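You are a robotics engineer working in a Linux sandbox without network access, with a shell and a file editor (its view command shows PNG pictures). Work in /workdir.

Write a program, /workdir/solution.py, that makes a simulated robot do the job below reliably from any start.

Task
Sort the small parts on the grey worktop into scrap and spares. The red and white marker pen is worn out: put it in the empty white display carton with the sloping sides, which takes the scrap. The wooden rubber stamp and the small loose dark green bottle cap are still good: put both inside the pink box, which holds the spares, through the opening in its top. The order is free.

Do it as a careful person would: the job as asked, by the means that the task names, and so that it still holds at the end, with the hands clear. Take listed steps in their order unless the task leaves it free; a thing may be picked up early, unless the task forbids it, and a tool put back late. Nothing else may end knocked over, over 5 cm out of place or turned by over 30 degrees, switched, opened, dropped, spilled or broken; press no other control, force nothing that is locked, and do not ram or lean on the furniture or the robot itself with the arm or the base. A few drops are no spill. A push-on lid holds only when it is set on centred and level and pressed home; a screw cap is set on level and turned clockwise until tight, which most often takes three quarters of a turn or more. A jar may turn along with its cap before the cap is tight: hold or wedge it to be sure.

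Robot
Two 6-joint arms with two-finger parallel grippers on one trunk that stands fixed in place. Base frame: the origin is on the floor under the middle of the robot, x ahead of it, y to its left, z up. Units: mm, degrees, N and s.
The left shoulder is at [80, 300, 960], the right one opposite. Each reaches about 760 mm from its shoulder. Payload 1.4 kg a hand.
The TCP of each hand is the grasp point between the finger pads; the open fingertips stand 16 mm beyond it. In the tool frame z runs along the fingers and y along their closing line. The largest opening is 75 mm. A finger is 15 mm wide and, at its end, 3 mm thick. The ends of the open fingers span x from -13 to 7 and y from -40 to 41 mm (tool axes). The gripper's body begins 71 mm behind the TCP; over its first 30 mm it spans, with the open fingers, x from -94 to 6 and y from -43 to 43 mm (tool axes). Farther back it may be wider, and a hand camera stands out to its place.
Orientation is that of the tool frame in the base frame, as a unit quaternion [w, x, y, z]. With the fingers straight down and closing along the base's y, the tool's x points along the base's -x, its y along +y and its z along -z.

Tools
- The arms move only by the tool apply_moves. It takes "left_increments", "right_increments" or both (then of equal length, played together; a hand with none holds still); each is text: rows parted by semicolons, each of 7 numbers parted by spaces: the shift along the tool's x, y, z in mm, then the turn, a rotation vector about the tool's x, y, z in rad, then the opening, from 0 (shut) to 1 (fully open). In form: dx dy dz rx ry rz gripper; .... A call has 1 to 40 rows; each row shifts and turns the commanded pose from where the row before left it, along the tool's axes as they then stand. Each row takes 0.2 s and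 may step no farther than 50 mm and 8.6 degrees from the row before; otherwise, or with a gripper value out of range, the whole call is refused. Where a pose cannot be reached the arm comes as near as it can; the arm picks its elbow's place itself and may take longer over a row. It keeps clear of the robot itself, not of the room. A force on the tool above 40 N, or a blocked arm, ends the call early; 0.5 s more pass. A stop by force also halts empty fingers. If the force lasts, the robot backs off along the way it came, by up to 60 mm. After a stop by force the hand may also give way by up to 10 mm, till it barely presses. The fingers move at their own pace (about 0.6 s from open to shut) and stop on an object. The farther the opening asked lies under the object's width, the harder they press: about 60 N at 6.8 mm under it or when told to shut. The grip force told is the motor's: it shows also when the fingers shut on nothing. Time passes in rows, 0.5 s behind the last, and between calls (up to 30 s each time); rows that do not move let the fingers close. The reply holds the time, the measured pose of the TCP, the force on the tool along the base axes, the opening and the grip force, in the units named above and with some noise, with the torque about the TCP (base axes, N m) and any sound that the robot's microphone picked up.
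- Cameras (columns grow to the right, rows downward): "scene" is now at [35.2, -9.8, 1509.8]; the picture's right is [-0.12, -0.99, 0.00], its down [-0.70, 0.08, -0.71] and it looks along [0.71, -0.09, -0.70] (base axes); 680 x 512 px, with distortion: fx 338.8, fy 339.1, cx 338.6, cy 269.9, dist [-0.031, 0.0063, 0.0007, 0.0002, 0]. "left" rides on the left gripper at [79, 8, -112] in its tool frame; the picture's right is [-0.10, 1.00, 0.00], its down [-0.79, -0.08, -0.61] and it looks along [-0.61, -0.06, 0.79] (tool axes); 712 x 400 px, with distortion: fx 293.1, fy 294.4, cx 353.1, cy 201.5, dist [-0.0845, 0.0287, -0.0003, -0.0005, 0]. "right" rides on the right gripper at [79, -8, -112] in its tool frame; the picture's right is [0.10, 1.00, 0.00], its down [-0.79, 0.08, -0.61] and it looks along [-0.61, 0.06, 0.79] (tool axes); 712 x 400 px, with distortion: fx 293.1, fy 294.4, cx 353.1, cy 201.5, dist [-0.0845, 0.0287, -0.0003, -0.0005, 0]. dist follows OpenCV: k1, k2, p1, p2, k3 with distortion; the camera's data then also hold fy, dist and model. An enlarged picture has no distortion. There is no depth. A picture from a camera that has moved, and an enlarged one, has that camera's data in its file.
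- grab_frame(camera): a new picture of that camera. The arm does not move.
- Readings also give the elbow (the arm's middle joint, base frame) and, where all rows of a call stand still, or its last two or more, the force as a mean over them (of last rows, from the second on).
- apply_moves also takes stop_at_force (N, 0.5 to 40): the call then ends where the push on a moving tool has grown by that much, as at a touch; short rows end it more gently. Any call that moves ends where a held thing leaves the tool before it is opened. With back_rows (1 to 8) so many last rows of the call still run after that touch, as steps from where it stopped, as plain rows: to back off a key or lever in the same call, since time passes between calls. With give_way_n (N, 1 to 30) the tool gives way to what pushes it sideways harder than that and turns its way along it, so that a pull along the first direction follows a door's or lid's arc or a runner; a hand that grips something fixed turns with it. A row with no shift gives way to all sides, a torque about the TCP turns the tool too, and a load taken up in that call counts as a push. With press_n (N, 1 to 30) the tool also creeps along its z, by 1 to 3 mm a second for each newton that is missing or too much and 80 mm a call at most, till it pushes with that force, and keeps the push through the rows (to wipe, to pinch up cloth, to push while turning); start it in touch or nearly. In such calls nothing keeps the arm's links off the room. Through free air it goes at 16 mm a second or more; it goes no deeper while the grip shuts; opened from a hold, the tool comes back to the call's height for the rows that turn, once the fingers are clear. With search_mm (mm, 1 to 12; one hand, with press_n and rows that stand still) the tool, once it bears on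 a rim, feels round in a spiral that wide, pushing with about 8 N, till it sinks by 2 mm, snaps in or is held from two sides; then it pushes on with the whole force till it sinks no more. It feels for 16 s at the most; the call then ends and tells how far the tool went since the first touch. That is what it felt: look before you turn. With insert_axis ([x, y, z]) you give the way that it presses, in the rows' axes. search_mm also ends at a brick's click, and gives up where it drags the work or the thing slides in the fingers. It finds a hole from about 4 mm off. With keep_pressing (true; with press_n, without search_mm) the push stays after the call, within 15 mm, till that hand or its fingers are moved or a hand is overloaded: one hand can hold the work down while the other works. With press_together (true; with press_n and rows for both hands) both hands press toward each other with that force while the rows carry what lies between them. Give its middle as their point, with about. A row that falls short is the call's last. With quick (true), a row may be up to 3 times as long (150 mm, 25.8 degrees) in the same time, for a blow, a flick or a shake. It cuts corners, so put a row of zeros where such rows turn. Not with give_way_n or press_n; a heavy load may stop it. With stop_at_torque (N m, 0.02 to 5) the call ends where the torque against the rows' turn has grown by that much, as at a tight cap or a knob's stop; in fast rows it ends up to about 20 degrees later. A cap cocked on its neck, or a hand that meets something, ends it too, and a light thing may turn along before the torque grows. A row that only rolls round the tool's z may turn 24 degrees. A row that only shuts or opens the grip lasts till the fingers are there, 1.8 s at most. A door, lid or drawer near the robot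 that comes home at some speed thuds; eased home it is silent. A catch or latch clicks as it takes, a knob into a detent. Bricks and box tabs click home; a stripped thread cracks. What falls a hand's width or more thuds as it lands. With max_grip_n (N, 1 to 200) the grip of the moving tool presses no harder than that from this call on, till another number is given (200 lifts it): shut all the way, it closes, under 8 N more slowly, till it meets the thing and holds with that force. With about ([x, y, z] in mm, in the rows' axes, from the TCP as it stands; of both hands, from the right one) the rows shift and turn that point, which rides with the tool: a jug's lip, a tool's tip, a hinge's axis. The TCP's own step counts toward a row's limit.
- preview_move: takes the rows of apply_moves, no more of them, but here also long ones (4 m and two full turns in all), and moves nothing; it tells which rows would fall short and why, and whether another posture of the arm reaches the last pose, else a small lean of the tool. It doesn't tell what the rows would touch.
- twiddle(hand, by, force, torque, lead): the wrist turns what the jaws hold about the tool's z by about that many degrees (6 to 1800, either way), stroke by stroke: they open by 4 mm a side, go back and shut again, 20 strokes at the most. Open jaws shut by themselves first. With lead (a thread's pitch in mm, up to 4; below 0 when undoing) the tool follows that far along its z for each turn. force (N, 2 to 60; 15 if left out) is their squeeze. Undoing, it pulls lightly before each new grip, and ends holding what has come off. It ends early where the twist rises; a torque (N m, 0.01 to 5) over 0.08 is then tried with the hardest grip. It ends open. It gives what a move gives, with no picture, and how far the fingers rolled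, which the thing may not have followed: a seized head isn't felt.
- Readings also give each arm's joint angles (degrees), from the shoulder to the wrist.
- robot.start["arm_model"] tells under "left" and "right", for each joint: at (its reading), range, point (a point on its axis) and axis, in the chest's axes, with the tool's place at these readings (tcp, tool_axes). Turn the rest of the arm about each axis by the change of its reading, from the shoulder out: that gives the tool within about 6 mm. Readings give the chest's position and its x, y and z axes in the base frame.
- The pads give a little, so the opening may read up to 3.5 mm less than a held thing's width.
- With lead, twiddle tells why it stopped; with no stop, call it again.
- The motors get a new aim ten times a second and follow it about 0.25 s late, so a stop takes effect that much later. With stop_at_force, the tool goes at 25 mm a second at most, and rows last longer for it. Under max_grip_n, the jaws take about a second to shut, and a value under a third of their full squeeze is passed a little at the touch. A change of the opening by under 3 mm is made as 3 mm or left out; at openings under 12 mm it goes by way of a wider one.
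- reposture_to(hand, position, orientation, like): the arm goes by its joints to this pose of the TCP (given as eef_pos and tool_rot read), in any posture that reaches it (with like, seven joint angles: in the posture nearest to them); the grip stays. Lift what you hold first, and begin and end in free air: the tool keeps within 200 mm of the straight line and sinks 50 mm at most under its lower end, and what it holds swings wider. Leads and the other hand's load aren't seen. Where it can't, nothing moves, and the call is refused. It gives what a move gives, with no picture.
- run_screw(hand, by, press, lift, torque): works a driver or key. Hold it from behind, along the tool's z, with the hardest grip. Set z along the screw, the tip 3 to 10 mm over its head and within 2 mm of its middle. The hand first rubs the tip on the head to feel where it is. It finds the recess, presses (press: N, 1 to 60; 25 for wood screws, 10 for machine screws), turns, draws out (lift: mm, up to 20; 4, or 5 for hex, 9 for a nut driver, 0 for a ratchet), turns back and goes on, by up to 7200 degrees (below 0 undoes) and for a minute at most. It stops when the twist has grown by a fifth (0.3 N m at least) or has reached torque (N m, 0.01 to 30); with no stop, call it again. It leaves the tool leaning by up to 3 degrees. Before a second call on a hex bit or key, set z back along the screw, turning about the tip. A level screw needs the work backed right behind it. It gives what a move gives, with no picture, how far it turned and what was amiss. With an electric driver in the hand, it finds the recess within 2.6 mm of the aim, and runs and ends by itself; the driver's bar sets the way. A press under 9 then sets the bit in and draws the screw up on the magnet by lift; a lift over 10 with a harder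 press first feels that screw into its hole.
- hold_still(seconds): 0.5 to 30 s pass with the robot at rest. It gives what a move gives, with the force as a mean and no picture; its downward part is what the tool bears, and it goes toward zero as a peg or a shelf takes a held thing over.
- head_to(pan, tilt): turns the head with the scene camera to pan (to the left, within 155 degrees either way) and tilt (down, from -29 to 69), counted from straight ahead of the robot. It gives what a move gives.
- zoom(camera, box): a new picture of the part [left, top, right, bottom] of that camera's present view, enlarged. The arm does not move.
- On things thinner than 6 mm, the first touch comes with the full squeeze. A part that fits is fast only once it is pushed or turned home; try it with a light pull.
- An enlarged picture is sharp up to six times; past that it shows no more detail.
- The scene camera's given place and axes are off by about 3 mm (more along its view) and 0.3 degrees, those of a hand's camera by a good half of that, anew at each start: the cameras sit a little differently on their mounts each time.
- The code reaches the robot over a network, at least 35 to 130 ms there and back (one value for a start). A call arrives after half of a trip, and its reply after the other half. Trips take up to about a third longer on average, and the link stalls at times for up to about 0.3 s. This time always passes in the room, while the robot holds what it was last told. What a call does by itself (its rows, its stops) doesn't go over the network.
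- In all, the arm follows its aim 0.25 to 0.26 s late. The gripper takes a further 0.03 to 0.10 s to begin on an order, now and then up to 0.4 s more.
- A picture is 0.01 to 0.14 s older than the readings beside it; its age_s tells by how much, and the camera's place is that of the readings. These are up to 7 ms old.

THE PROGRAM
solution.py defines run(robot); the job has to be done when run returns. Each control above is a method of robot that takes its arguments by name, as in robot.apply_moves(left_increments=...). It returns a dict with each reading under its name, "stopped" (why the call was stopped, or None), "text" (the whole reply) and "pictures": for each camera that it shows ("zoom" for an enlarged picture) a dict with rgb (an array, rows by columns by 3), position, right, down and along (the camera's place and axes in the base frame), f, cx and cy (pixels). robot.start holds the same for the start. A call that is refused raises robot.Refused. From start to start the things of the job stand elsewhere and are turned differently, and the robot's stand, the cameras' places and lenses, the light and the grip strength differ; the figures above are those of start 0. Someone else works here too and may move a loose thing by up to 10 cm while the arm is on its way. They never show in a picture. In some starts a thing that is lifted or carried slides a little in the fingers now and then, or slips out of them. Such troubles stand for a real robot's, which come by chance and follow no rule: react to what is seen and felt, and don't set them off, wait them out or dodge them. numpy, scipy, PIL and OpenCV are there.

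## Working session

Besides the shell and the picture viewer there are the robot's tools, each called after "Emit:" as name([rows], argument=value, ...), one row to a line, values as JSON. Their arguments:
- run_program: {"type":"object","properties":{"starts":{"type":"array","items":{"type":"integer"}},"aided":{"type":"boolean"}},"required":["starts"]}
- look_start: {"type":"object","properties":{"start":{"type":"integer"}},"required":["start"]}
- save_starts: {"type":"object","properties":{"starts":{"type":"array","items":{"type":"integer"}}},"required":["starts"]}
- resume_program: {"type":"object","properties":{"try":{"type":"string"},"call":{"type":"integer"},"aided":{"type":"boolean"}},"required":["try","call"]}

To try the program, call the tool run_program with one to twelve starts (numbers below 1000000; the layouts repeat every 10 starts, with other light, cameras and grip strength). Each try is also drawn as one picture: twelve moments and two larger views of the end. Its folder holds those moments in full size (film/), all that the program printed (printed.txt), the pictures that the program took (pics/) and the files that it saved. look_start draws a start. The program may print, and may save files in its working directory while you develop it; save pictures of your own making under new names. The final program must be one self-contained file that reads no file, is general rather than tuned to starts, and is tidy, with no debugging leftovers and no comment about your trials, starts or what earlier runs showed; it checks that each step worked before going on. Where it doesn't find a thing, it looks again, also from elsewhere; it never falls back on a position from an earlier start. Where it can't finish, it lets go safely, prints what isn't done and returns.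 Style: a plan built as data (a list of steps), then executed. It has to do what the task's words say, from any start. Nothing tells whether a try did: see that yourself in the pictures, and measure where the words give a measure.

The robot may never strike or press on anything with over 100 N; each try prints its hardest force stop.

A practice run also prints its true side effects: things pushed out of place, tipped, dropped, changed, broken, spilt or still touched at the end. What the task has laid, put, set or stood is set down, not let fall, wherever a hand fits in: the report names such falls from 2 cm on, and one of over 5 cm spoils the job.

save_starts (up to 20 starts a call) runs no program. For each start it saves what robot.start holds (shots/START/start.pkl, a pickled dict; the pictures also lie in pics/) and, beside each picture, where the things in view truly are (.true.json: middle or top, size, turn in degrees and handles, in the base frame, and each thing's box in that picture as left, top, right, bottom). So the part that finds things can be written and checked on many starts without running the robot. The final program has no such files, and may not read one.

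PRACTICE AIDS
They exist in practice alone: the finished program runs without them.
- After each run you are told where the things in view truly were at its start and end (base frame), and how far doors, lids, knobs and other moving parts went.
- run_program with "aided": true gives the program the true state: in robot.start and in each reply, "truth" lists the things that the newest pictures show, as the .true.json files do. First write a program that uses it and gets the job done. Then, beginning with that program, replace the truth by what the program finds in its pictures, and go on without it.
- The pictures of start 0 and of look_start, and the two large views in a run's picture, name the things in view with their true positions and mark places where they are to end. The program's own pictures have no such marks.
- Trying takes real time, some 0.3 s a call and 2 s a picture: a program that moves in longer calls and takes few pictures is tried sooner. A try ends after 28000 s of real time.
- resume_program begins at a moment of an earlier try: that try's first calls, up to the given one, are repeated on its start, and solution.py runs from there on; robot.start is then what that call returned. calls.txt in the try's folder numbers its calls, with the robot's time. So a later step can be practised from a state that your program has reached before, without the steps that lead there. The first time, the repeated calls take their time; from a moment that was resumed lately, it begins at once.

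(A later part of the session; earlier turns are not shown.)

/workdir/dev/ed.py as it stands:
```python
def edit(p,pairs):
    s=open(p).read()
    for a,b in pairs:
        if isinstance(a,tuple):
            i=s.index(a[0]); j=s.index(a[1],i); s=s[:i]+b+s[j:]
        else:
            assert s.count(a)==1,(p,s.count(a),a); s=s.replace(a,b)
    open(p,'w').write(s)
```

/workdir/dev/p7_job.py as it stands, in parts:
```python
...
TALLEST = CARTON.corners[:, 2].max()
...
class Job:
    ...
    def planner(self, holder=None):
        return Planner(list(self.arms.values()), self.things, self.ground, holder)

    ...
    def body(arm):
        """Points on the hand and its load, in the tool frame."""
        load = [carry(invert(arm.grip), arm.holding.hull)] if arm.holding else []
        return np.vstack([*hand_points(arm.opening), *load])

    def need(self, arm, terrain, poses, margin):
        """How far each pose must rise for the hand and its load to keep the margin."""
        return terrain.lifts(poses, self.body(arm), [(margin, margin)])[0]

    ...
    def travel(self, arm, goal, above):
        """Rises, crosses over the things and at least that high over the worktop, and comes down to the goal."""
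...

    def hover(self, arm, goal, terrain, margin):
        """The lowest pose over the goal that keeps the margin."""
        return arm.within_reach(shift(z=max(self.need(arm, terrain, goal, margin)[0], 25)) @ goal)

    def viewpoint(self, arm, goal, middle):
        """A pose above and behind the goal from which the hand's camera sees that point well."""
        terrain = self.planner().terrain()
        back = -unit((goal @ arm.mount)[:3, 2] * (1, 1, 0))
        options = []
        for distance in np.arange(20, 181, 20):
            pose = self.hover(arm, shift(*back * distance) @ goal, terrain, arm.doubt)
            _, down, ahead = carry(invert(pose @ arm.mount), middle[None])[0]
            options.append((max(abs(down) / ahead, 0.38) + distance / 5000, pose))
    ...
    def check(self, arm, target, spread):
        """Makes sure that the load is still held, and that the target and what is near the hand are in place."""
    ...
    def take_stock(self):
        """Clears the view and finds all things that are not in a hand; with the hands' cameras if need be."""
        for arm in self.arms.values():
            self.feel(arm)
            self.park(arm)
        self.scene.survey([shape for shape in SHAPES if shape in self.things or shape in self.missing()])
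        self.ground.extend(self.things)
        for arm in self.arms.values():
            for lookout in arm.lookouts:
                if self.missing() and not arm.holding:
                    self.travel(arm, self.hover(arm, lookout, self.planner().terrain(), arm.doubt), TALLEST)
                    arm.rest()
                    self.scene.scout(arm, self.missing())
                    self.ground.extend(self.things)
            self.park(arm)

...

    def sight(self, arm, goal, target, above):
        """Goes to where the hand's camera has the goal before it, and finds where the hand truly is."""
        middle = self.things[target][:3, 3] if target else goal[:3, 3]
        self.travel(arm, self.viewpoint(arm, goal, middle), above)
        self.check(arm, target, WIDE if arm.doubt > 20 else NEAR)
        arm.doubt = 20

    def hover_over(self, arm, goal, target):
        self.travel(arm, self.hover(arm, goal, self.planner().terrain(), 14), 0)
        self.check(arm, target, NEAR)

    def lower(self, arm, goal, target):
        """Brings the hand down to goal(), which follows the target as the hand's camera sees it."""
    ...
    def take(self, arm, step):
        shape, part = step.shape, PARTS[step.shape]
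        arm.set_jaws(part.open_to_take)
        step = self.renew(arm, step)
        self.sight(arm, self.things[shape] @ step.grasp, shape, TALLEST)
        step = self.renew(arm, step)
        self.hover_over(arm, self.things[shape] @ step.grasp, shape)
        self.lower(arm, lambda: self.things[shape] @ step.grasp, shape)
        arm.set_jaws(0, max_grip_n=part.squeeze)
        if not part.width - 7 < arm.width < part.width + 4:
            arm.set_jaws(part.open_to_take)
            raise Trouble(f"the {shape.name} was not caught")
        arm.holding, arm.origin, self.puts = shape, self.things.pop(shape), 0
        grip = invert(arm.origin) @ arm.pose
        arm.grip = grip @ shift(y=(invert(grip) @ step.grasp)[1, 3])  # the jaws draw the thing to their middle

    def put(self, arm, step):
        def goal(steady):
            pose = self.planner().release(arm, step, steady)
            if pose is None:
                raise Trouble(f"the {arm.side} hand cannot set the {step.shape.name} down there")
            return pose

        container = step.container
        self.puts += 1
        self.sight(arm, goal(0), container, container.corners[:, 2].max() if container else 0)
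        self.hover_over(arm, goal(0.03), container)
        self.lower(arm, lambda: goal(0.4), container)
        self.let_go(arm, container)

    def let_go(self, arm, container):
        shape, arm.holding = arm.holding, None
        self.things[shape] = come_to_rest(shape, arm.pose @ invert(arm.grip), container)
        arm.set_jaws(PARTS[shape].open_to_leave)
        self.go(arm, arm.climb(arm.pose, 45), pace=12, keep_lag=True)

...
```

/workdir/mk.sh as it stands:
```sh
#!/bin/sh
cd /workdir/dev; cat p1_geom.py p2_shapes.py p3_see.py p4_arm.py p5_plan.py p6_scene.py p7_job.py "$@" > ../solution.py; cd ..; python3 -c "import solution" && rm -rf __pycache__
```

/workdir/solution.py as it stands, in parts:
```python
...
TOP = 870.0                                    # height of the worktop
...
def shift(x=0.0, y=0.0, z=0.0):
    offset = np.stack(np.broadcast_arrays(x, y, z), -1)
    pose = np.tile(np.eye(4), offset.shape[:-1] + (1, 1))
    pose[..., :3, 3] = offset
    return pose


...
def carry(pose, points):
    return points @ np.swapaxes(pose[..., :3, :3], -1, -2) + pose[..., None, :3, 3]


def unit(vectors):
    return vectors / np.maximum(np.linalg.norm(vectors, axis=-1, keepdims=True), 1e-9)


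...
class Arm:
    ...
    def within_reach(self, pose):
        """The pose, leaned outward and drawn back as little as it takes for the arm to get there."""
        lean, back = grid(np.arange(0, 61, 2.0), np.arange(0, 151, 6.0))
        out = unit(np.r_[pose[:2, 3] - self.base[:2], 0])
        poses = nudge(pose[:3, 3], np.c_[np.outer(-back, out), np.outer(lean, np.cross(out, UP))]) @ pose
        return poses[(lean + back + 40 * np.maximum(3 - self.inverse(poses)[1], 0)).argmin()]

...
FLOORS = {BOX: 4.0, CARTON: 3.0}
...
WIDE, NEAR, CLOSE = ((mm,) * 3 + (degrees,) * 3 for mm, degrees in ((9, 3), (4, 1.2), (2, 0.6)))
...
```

View /workdir/pics/v.png

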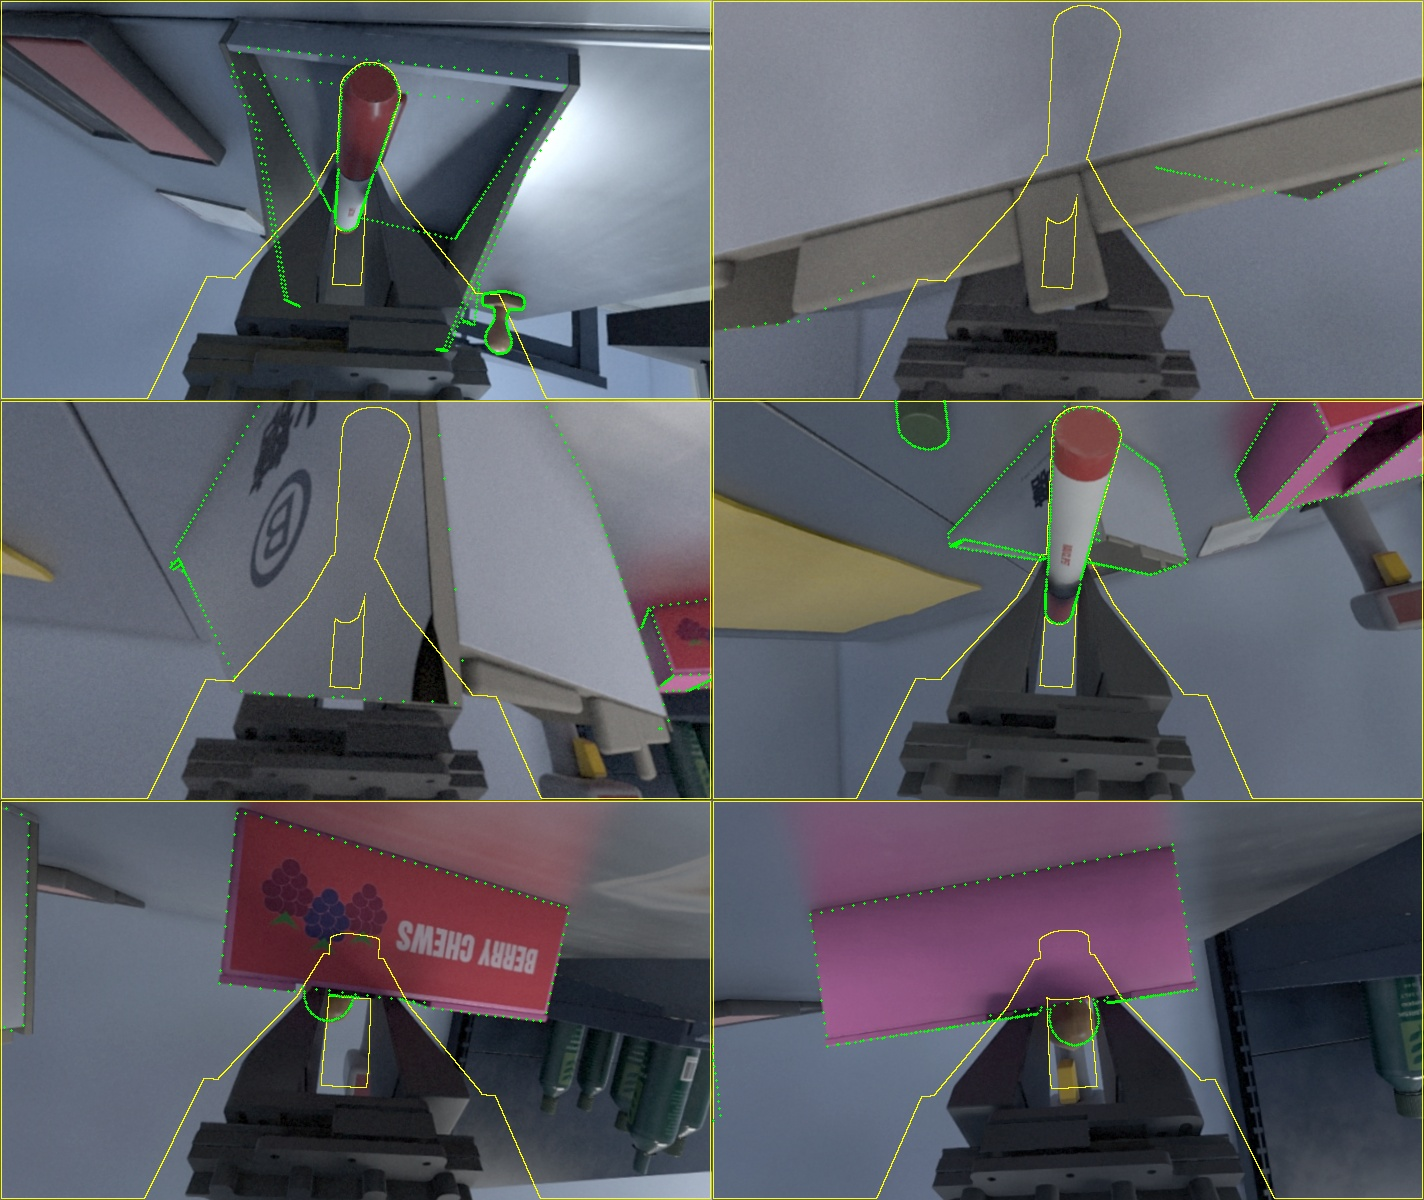

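```bash
cd /workdir && for d in runs/017_* runs/014_*; do grep -A1 "took call" $d/log.txt | grep " look " | sed "s#^#${d#runs/}#" | cut -c1-175; done
```

```text
017_start70  look 5 right white carton True [ 582.2 -212.3  913.4] tilt 29 az 5 yz 0 step [-1.2  6.5 -1.7 -0.  -0.4 -0.2] box 0.90/79 c0.61 car 0.67/208 c0.66 load 1.00/82 [-0
017_start70  look 12 left pink box True [511.6 182.2 958.4] tilt 49 az -36 yz 0 step [-0.4  1.  -0.4 -0.1  0.4  0.4] box 0.88/134 c0.76 car 0.95/273 c0.45 cap 0.99/96 c0.81 pe
017_start70  look 20 left pink box True [543.5 142.9 973.1] tilt 39 az -54 yz 4 step [ 3.7 -2.5  5.6 -0.4 -0.1  0.5] box 0.69/209 c0.89 car 0.79/140 c0.35 sta 0.92/51 c0.79 pe
017_start71  look 5 right white carton True [ 519.5 -182.5  993.2] tilt 40 az -2 yz 14 step [ 4.1  4.1  0.2  0.4 -0.5  0.2] box 0.95/139 c0.68 car 0.57/199 c0.53 cap 1.00/55 c
017_start71  look 13 left pink box True [539.6 170.8 963.6] tilt 64 az -43 yz -1 step [-0.   1.2 -0.1 -0.2  1.  -0.5] box 0.77/171 c0.68 car 0.74/88 c0.42 cap 1.00/96 c0.82 lo
017_start71  look 21 right pink box True [539.5  27.6 952. ] tilt 57 az 11 yz 10 step [-1.4 -1.6 -1.2 -0.5 -0.3 -0. ] box 0.94/173 c0.76 car 0.76/45 c0.58 load 0.86/51 [ 0.7 -
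017_start72  look 5 right white carton True [ 566.5 -133.7  912.6] tilt 24 az -26 yz 14 step [-1.7 -0.9  0.3 -0.2 -0.9  0.2] box 0.69/56 c0.90 car 0.92/203 c0.59 cap 0.93/96 c
017_start72  look 13 left pink box True [546.9 171.8 954.8] tilt 61 az -51 yz 2 step [ 2.6  3.9 -5.5  3.8  0.2  0.4] box 0.85/146 c0.70 car 0.79/212 c0.48 cap 0.76/95 c0.75 pe
017_start72  look 21 right pink box True [521.2  21.1 947.7] tilt 47 az 1 yz 10 step [ 2.4  2.8 -1.4  0.6 -0.9  0.2] box 0.67/133 c0.52 car 0.77/220 c0.62 sta 0.93/15 c0.62 pe
017_start73  look 5 right white carton True [ 583.2 -247.8  991.2] tilt 36 az -4 yz 29 step [-3.5 -0.1  0.6  0.8 -0.5  0.7] car 0.90/186 c0.49 cap 0.86/96 c0.92 load 0.96/83 [
017_start73  look 13 left pink box True [536.1 124.6 963.9] tilt 64 az -15 yz 0 step [-0.1 -1.7 -0.5  0.8 -0.3  0.2] box 0.91/177 c0.77 car 0.73/126 c0.16 load 0.87/151 [ 0.2 
017_start73  look 21 right None True [488.2 -93.  916.6] tilt 19 az -22 yz 1 step [-0.1 -2.1 -2.2  0.9 -0.2  0.9] box 0.97/194 c0.75 car 0.67/71 c0.24 sta 0.95/74 c0.72 load 1
017_start73  look 29 left pink box True [575.4  51.1 941. ] tilt 53 az 6 yz 6 step [-2.  -6.2  0.9  2.6 -1.9 -0.9] box 0.91/151 c0.73 car 0.77/52 c-0.06 load 0.98/50 [ 0.7 -0.
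017_start74  look 5 left pink box True [453.5  66.1 960. ] tilt 40 az -3 yz -1 step [-2.5 -4.3  3.2 -1.6 -1.3  0.3] box 0.94/93 c0.95 car 0.90/285 c0.85 pen 0.83/79 c0.78 load
017_start74  look 13 right white carton True [ 540.8 -223.7  988.8] tilt 41 az 15 yz -11 step [ 0.1  1.8 -5.4  2.   1.8  1.4] box 0.90/245 c0.83 car 0.84/191 c0.45 sta 0.83/92
017_start74  look 21 right pink box True [475.9  17.9 973.5] tilt 46 az -15 yz -3 step [  1.5 -12.9   1.2  -3.5  -1.    0.7] box 0.86/151 c0.84 car 0.91/264 c0.85 sta 0.79/62 
017_start75  look 5 left pink box False [512.4 256.4 960.1] tilt 54 az -9 yz 0 step [ 1.3 -1.8 -3.8  0.6 -0.5  0.4] box 0.23/108 c0.60 car 0.90/284 c0.77 load 0.82/158 [ 0.5 -
017_start75  look 14 left white carton True [614.3  25.5 942.6] tilt 50 az 1 yz -33 step [-0.5 -0.7  6.1 -3.  -2.5 -1.3] box 0.89/119 c0.43 car 0.74/205 c0.50 load 0.96/97 [ 0
017_start75  look 22 left pink box True [551.1 281.4 954.8] tilt 64 az -10 yz -2 step [2.7 2.4 3.2 0.2 0.  0.9] box 0.88/174 c0.82 car 0.85/193 c0.73 sta 0.62/40 c0.83 pen 1.0
017_start76  look 6 left pink box True [517.4 375.1 968. ] tilt 47 az -33 yz 1 step [-2.1  4.3  5.7 -0.2 -3.3  0.3] box 0.85/142 c0.75 car 0.97/120 c0.83 cap 0.77/96 c0.81 pen
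017_start76  look 14 left white carton True [563.4 153.6 994.6] tilt 53 az -40 yz 28 step [-2.8  1.1  2.4  0.8  0.9 -0.4] car 0.86/134 c0.71 cap 1.00/96 c0.76 load 0.96/82 [ 0
017_start76  look 22 left pink box True [542.6 272.4 965.1] tilt 27 az 5 yz -5 step [-2.3 -2.2  2.8 -1.  -0.3  0.3] box 0.88/160 c0.86 car 0.79/134 c0.52 sta 1.00/26 c0.80 loa
017_start77  look 5 left None True [443.9  -1.  907.8] tilt 23 az -2 yz 0 step [ 2.9 -2.7 -2.6 -0.8  0.6 -0.8] box 0.97/149 c0.77 car 0.82/30 c0.96 sta 0.90/21 c-0.05 cap 1.00
017_start77  look 13 right white carton True [503.3 -79.2 983.8] tilt 45 az -14 yz 0 step [-2.1  3.9 -2.1 -0.1 -0.1  0.8] box 1.00/117 c0.83 car 0.71/90 c0.42 cap 1.00/45 c0.9
017_start77  look 21 left pink box True [509.8 210.3 963.1] tilt 40 az -41 yz 0 step [-4.5  2.3  1.1  0.  -0.5  0.1] box 0.97/91 c0.96 car 0.77/75 c0.71 cap 0.93/96 c0.68 load
017_start77  look 29 left pink box True [525.5 158.3 964.4] tilt 37 az -60 yz -6 step [ 0.7  0.9  3.  -0.4  0.7  0.8] box 0.97/149 c0.94 car 0.77/70 c0.81 sta 0.70/46 c0.87 lo
017_start78  look 5 right white carton False [ 604.5 -220.   911. ] tilt 32 az 52 yz -13 step [-1.9 -2.2 -6.8  2.6 -0.3  0.2] car 0.42/191 c0.75 sta 0.98/48 c0.74 load 0.99/85
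017_start78  look 14 left pink box True [458.2   4.  953.7] tilt 63 az 3 yz -3 step [ 0.2 -6.7 -5.7 -3.2  1.  -0.9] box 0.93/157 c0.70 car 0.83/116 c0.23 load 0.68/157 [-1.9  
017_start78  look 22 right pink box True [511.1 -50.3 941.4] tilt 53 az 35 yz 0 step [ 2.8 -6.4 -4.7  0.4 -0.5  0.1] box 0.81/94 c0.73 car 0.94/101 c0.04 load 1.00/53 [ 0.6  0
017_start79  look 5 left pink box True [429.5 137.1 965.8] tilt 45 az 6 yz 0 step [-0.5 -2.6  2.3  0.2 -0.4 -0.2] box 0.94/109 c0.64 car 0.51/121 c0.27 pen 0.56/135 c0.84 load
017_start79  look 13 right white carton True [ 529.8 -159.7  997.5] tilt 29 az -6 yz 13 step [-3.7  8.   1.3  1.   2.5  1. ] car 0.73/231 c0.55 cap 1.00/26 c0.86 load 0.98/98 
017_start79  look 23 left pink box True [492.9 180.8 977.2] tilt 40 az -25 yz 6 step [ 0.  -1.2  5.6 -0.6  0.5  0.1] box 0.95/140 c0.84 car 0.68/182 c0.55 sta 1.00/33 c0.80 lo
014_start60  look 5 right white carton True [ 592.7 -220.5  912.1] tilt 29 az 6 yz 0 step [ 0.5  5.4 -1.3  0.1 -0.5 -0.4] box 0.95/79 c0.62 car 0.65/209 c0.77 load 0.97/94 [ 0
014_start60  look 13 left pink box True [ 551.8  175.8 1003.4] tilt 49 az -46 yz 0 step [-0.9  1.9  0.7 -0.1  0.5 -0. ] box 0.74/139 c0.88 car 0.84/267 c0.37 cap 0.88/96 c0.67
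014_start60  look 22 left pink box True [568.6 141.5 968.2] tilt 40 az -68 yz 6 step [ 1.6 -3.   5.9 -0.  -0.  -0.6] box 0.78/137 c0.84 car 0.88/83 c0.41 sta 0.75/52 c0.70 loa
014_start61  look 5 right white carton True [ 522.2 -189.3  991.6] tilt 40 az -1 yz 14 step [ 4.2  2.7  1.4  0.5 -0.6  0.1] box 0.93/138 c0.65 car 0.69/205 c0.54 cap 1.00/53 c
014_start61  look 14 left pink box True [543.7 164.7 964.4] tilt 63 az -42 yz 0 step [ 0.9 -0.7 -0.4 -0.2  0.7 -0. ] box 0.83/175 c0.62 car 0.76/86 c0.69 cap 1.00/95 c0.80 loa
014_start61  look 23 right pink box True [542.6  25.1 947.6] tilt 53 az 14 yz 11 step [-1.7 -0.9 -1.1 -0.4 -0.3 -0. ] box 0.97/163 c0.75 car 0.85/44 c0.64 sta 0.00/9 c0.14 loa
014_start62  look 5 right white carton True [ 567.1 -150.8  915.4] tilt 24 az -25 yz 14 step [-1.3  0.2  0.3  0.3 -0.8  0. ] box 0.80/41 c0.74 car 0.89/200 c0.71 cap 0.89/88 c
014_start62  look 14 left pink box True [541.6 163.5 955. ] tilt 62 az -52 yz 1 step [ 1.5  0.4 -6.2  3.8 -0.1 -0.3] box 0.88/143 c0.70 car 0.71/236 c0.48 cap 0.87/95 c0.75 pe
014_start62  look 26 left pink box True [607.3 146.3 956. ] tilt 59 az -48 yz 20 step [3.5 0.6 0.4 1.7 0.2 0.2] box 0.81/181 c0.79 car 0.72/154 c0.56 sta 0.39/30 c0.31 pen 0.5
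014_start63  look 5 right white carton True [ 579.1 -225.2  990.2] tilt 37 az -2 yz 29 step [-3.8  5.9 -0.1  0.8 -0.5  0.6] car 0.97/197 c0.42 cap 0.95/98 c0.89 load 0.95/91 [
014_start63  look 14 left pink box True [530.9 135.6 963.9] tilt 64 az -15 yz 1 step [-0.2  0.6 -0.4  0.7 -0.4  0.4] box 0.87/175 c0.79 car 0.72/128 c0.43 load 0.83/150 [ 0.3 
014_start63  look 23 right None True [496.5 -46.5 918.5] tilt 29 az -14 yz 1 step [-0.2 -1.5 -1.5  0.5  0.5  0.8] box 0.95/132 c0.66 car 0.86/120 c0.45 sta 1.00/66 c0.68 load 
014_start63  look 32 left pink box True [575.1  72.2 945.6] tilt 52 az -1 yz 7 step [-1.9 -3.6  0.8  2.3 -1.2 -1.3] box 0.97/159 c0.77 car 0.68/84 c0.25 load 1.00/54 [ 0.8  0.
014_start66  look 5 left white carton True [547.3 135.4 994. ] tilt 56 az -41 yz 13 step [-3.2  0.5  1.9  0.2  0.8 -0.8] car 0.84/124 c0.79 cap 1.00/96 c0.77 load 0.94/88 [ 0.
014_start66  look 14 left pink box True [517.5 377.9 964.6] tilt 47 az -33 yz 1 step [ 0.   2.1  3.2 -0.9 -2.6  0.3] box 0.65/143 c0.75 car 0.87/119 c0.83 cap 0.71/96 c0.75 lo
014_start66  look 23 left pink box True [540.3 272.  969.8] tilt 28 az 4 yz -5 step [ 0.9 -4.3  3.6 -1.2 -0.7  0.3] box 0.90/165 c0.87 car 0.79/141 c0.59 sta 0.85/54 c0.71 loa
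014_start67  look 5 left None True [441.7 -10.4 907.5] tilt 23 az -1 yz 0 step [ 0.1 -2.9 -3.  -0.6  0.5 -0.5] box 0.93/153 c0.83 car 0.80/29 c0.89 sta 0.91/22 c0.03 cap 1.00/
014_start67  look 14 right white carton True [ 488.8 -108.1  983.1] tilt 45 az -1 yz 0 step [-2.2  3.2 -1.3  0.2 -0.   0.8] box 1.00/166 c0.73 car 0.68/165 c0.73 cap 1.00/39 c
```

```bash
cd /workdir/dev && cp ../solution.py /tmp/sol017.py && mkdir -p v2 && cp p*.py v2/ && python3 - <<'E'
exec(open('ed.py').read())
edit('p7_job.py', [
('''    def hover(self, arm, goal, terrain, margin):
        """The lowest pose over the goal that keeps the margin."""
        return arm.within_reach(shift(z=max(self.need(arm, terrain, goal, margin)[0], 25)) @ goal)

    def viewpoint(self, arm, goal, middle):
        """A pose above and behind the goal from which the hand's camera sees that point well."""
        terrain = self.planner().terrain()
        back = -unit((goal @ arm.mount)[:3, 2] * (1, 1, 0))
        options = []
        for distance in np.arange(20, 181, 20):
            pose = self.hover(arm, shift(*back * distance) @ goal, terrain, arm.doubt)
''','''    def hover(self, arm, goal, margin, above=0.0):
        """The lowest pose over the goal that keeps the margin from the things, and from that height over the worktop."""
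        rise = max(self.need(arm, self.planner().terrain(), goal, margin)[0],
                   TOP + above + margin - carry(goal, self.body(arm))[:, 2].min(), 25)
        return arm.within_reach(shift(z=rise) @ goal)

    def viewpoint(self, arm, goal, middle, above):
        """A pose above and behind the goal from which the hand's camera sees that point well."""
        back = -unit((goal @ arm.mount)[:3, 2] * (1, 1, 0))
        options = []
        for distance in np.arange(20, 181, 20):
            pose = self.hover(arm, shift(*back * distance) @ goal, arm.doubt, above)
'''),
('self.hover(arm, lookout, self.planner().terrain(), arm.doubt)','self.hover(arm, lookout, arm.doubt)'),
('''    def sight(self, arm, goal, target, above):
        """Goes to where the hand's camera has the goal before it, and finds where the hand truly is."""
        middle = self.things[target][:3, 3] if target else goal[:3, 3]
        self.travel(arm, self.viewpoint(arm, goal, middle), above)
''','''    def sight(self, arm, goal, target):
        """Goes to where the hand's camera has the goal before it, and finds where the hand truly is.

        A container may have been moved, so the hand stays over its rim until it has seen it."""
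        middle = self.things[target][:3, 3] if target else goal[:3, 3]
        rim = target.corners[:, 2].max() if target in FLOORS else 0
        self.travel(arm, self.viewpoint(arm, goal, middle, rim), rim if arm.holding else TALLEST)
'''),
('''        self.travel(arm, self.hover(arm, goal, self.planner().terrain(), 14), 0)
        self.check(arm, target, NEAR)''','''        self.travel(arm, self.hover(arm, goal, 14), 0)
        self.check(arm, target, NEAR)'''),
('self.sight(arm, self.things[shape] @ step.grasp, shape, TALLEST)','self.sight(arm, self.things[shape] @ step.grasp, shape)'),
('''        container = step.container
        self.puts += 1
        self.sight(arm, goal(0), container, container.corners[:, 2].max() if container else 0)
        self.hover_over(arm, goal(0.03), container)
        self.lower(arm, lambda: goal(0.4), container)
        self.let_go(arm, container)
''','''        self.puts += 1
        self.sight(arm, goal(0), step.container)
        self.hover_over(arm, goal(0.03), step.container)
        self.lower(arm, lambda: goal(0.4), step.container)
        self.let_go(arm, step.container)
'''),
('''            self.travel(arm, self.hover(arm, goal, self.planner().terrain(), 14), 0)
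            arm.follow''','''            self.travel(arm, self.hover(arm, goal, 14), 0)
            arm.follow'''),
])
E
grep -n "hover(\|need(" p7_job.py; awk 'length>120{print FILENAME": "FNR}' p*.py
```

```text
35:    def need(self, arm, terrain, poses, margin):
53:                    and self.need(arm, terrain, across, arm.doubt + 4).max() < 4):
63:    def hover(self, arm, goal, margin, above=0.0):
65:        rise = max(self.need(arm, self.planner().terrain(), goal, margin)[0],
74:            pose = self.hover(arm, shift(*back * distance) @ goal, arm.doubt, above)
131:                    self.travel(arm, self.hover(arm, lookout, arm.doubt), TALLEST)
150:        self.travel(arm, self.hover(arm, goal, 14), 0)
249:            self.travel(arm, self.hover(arm, goal, 14), 0)
p7_job.py: 64
```

```bash
cd /workdir/dev && python3 - <<'E'
exec(open('ed.py').read())
edit('p7_job.py', [
('"""The lowest pose over the goal that keeps the margin from the things, and from that height over the worktop."""',
 '"""The lowest pose over the goal that keeps the margin from the things, and from a level above the worktop."""')])
E
awk 'length>120{print FILENAME": "FNR}' p*.py; cd .. && ./mk.sh dbg.py
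```

```text
(no output)
```

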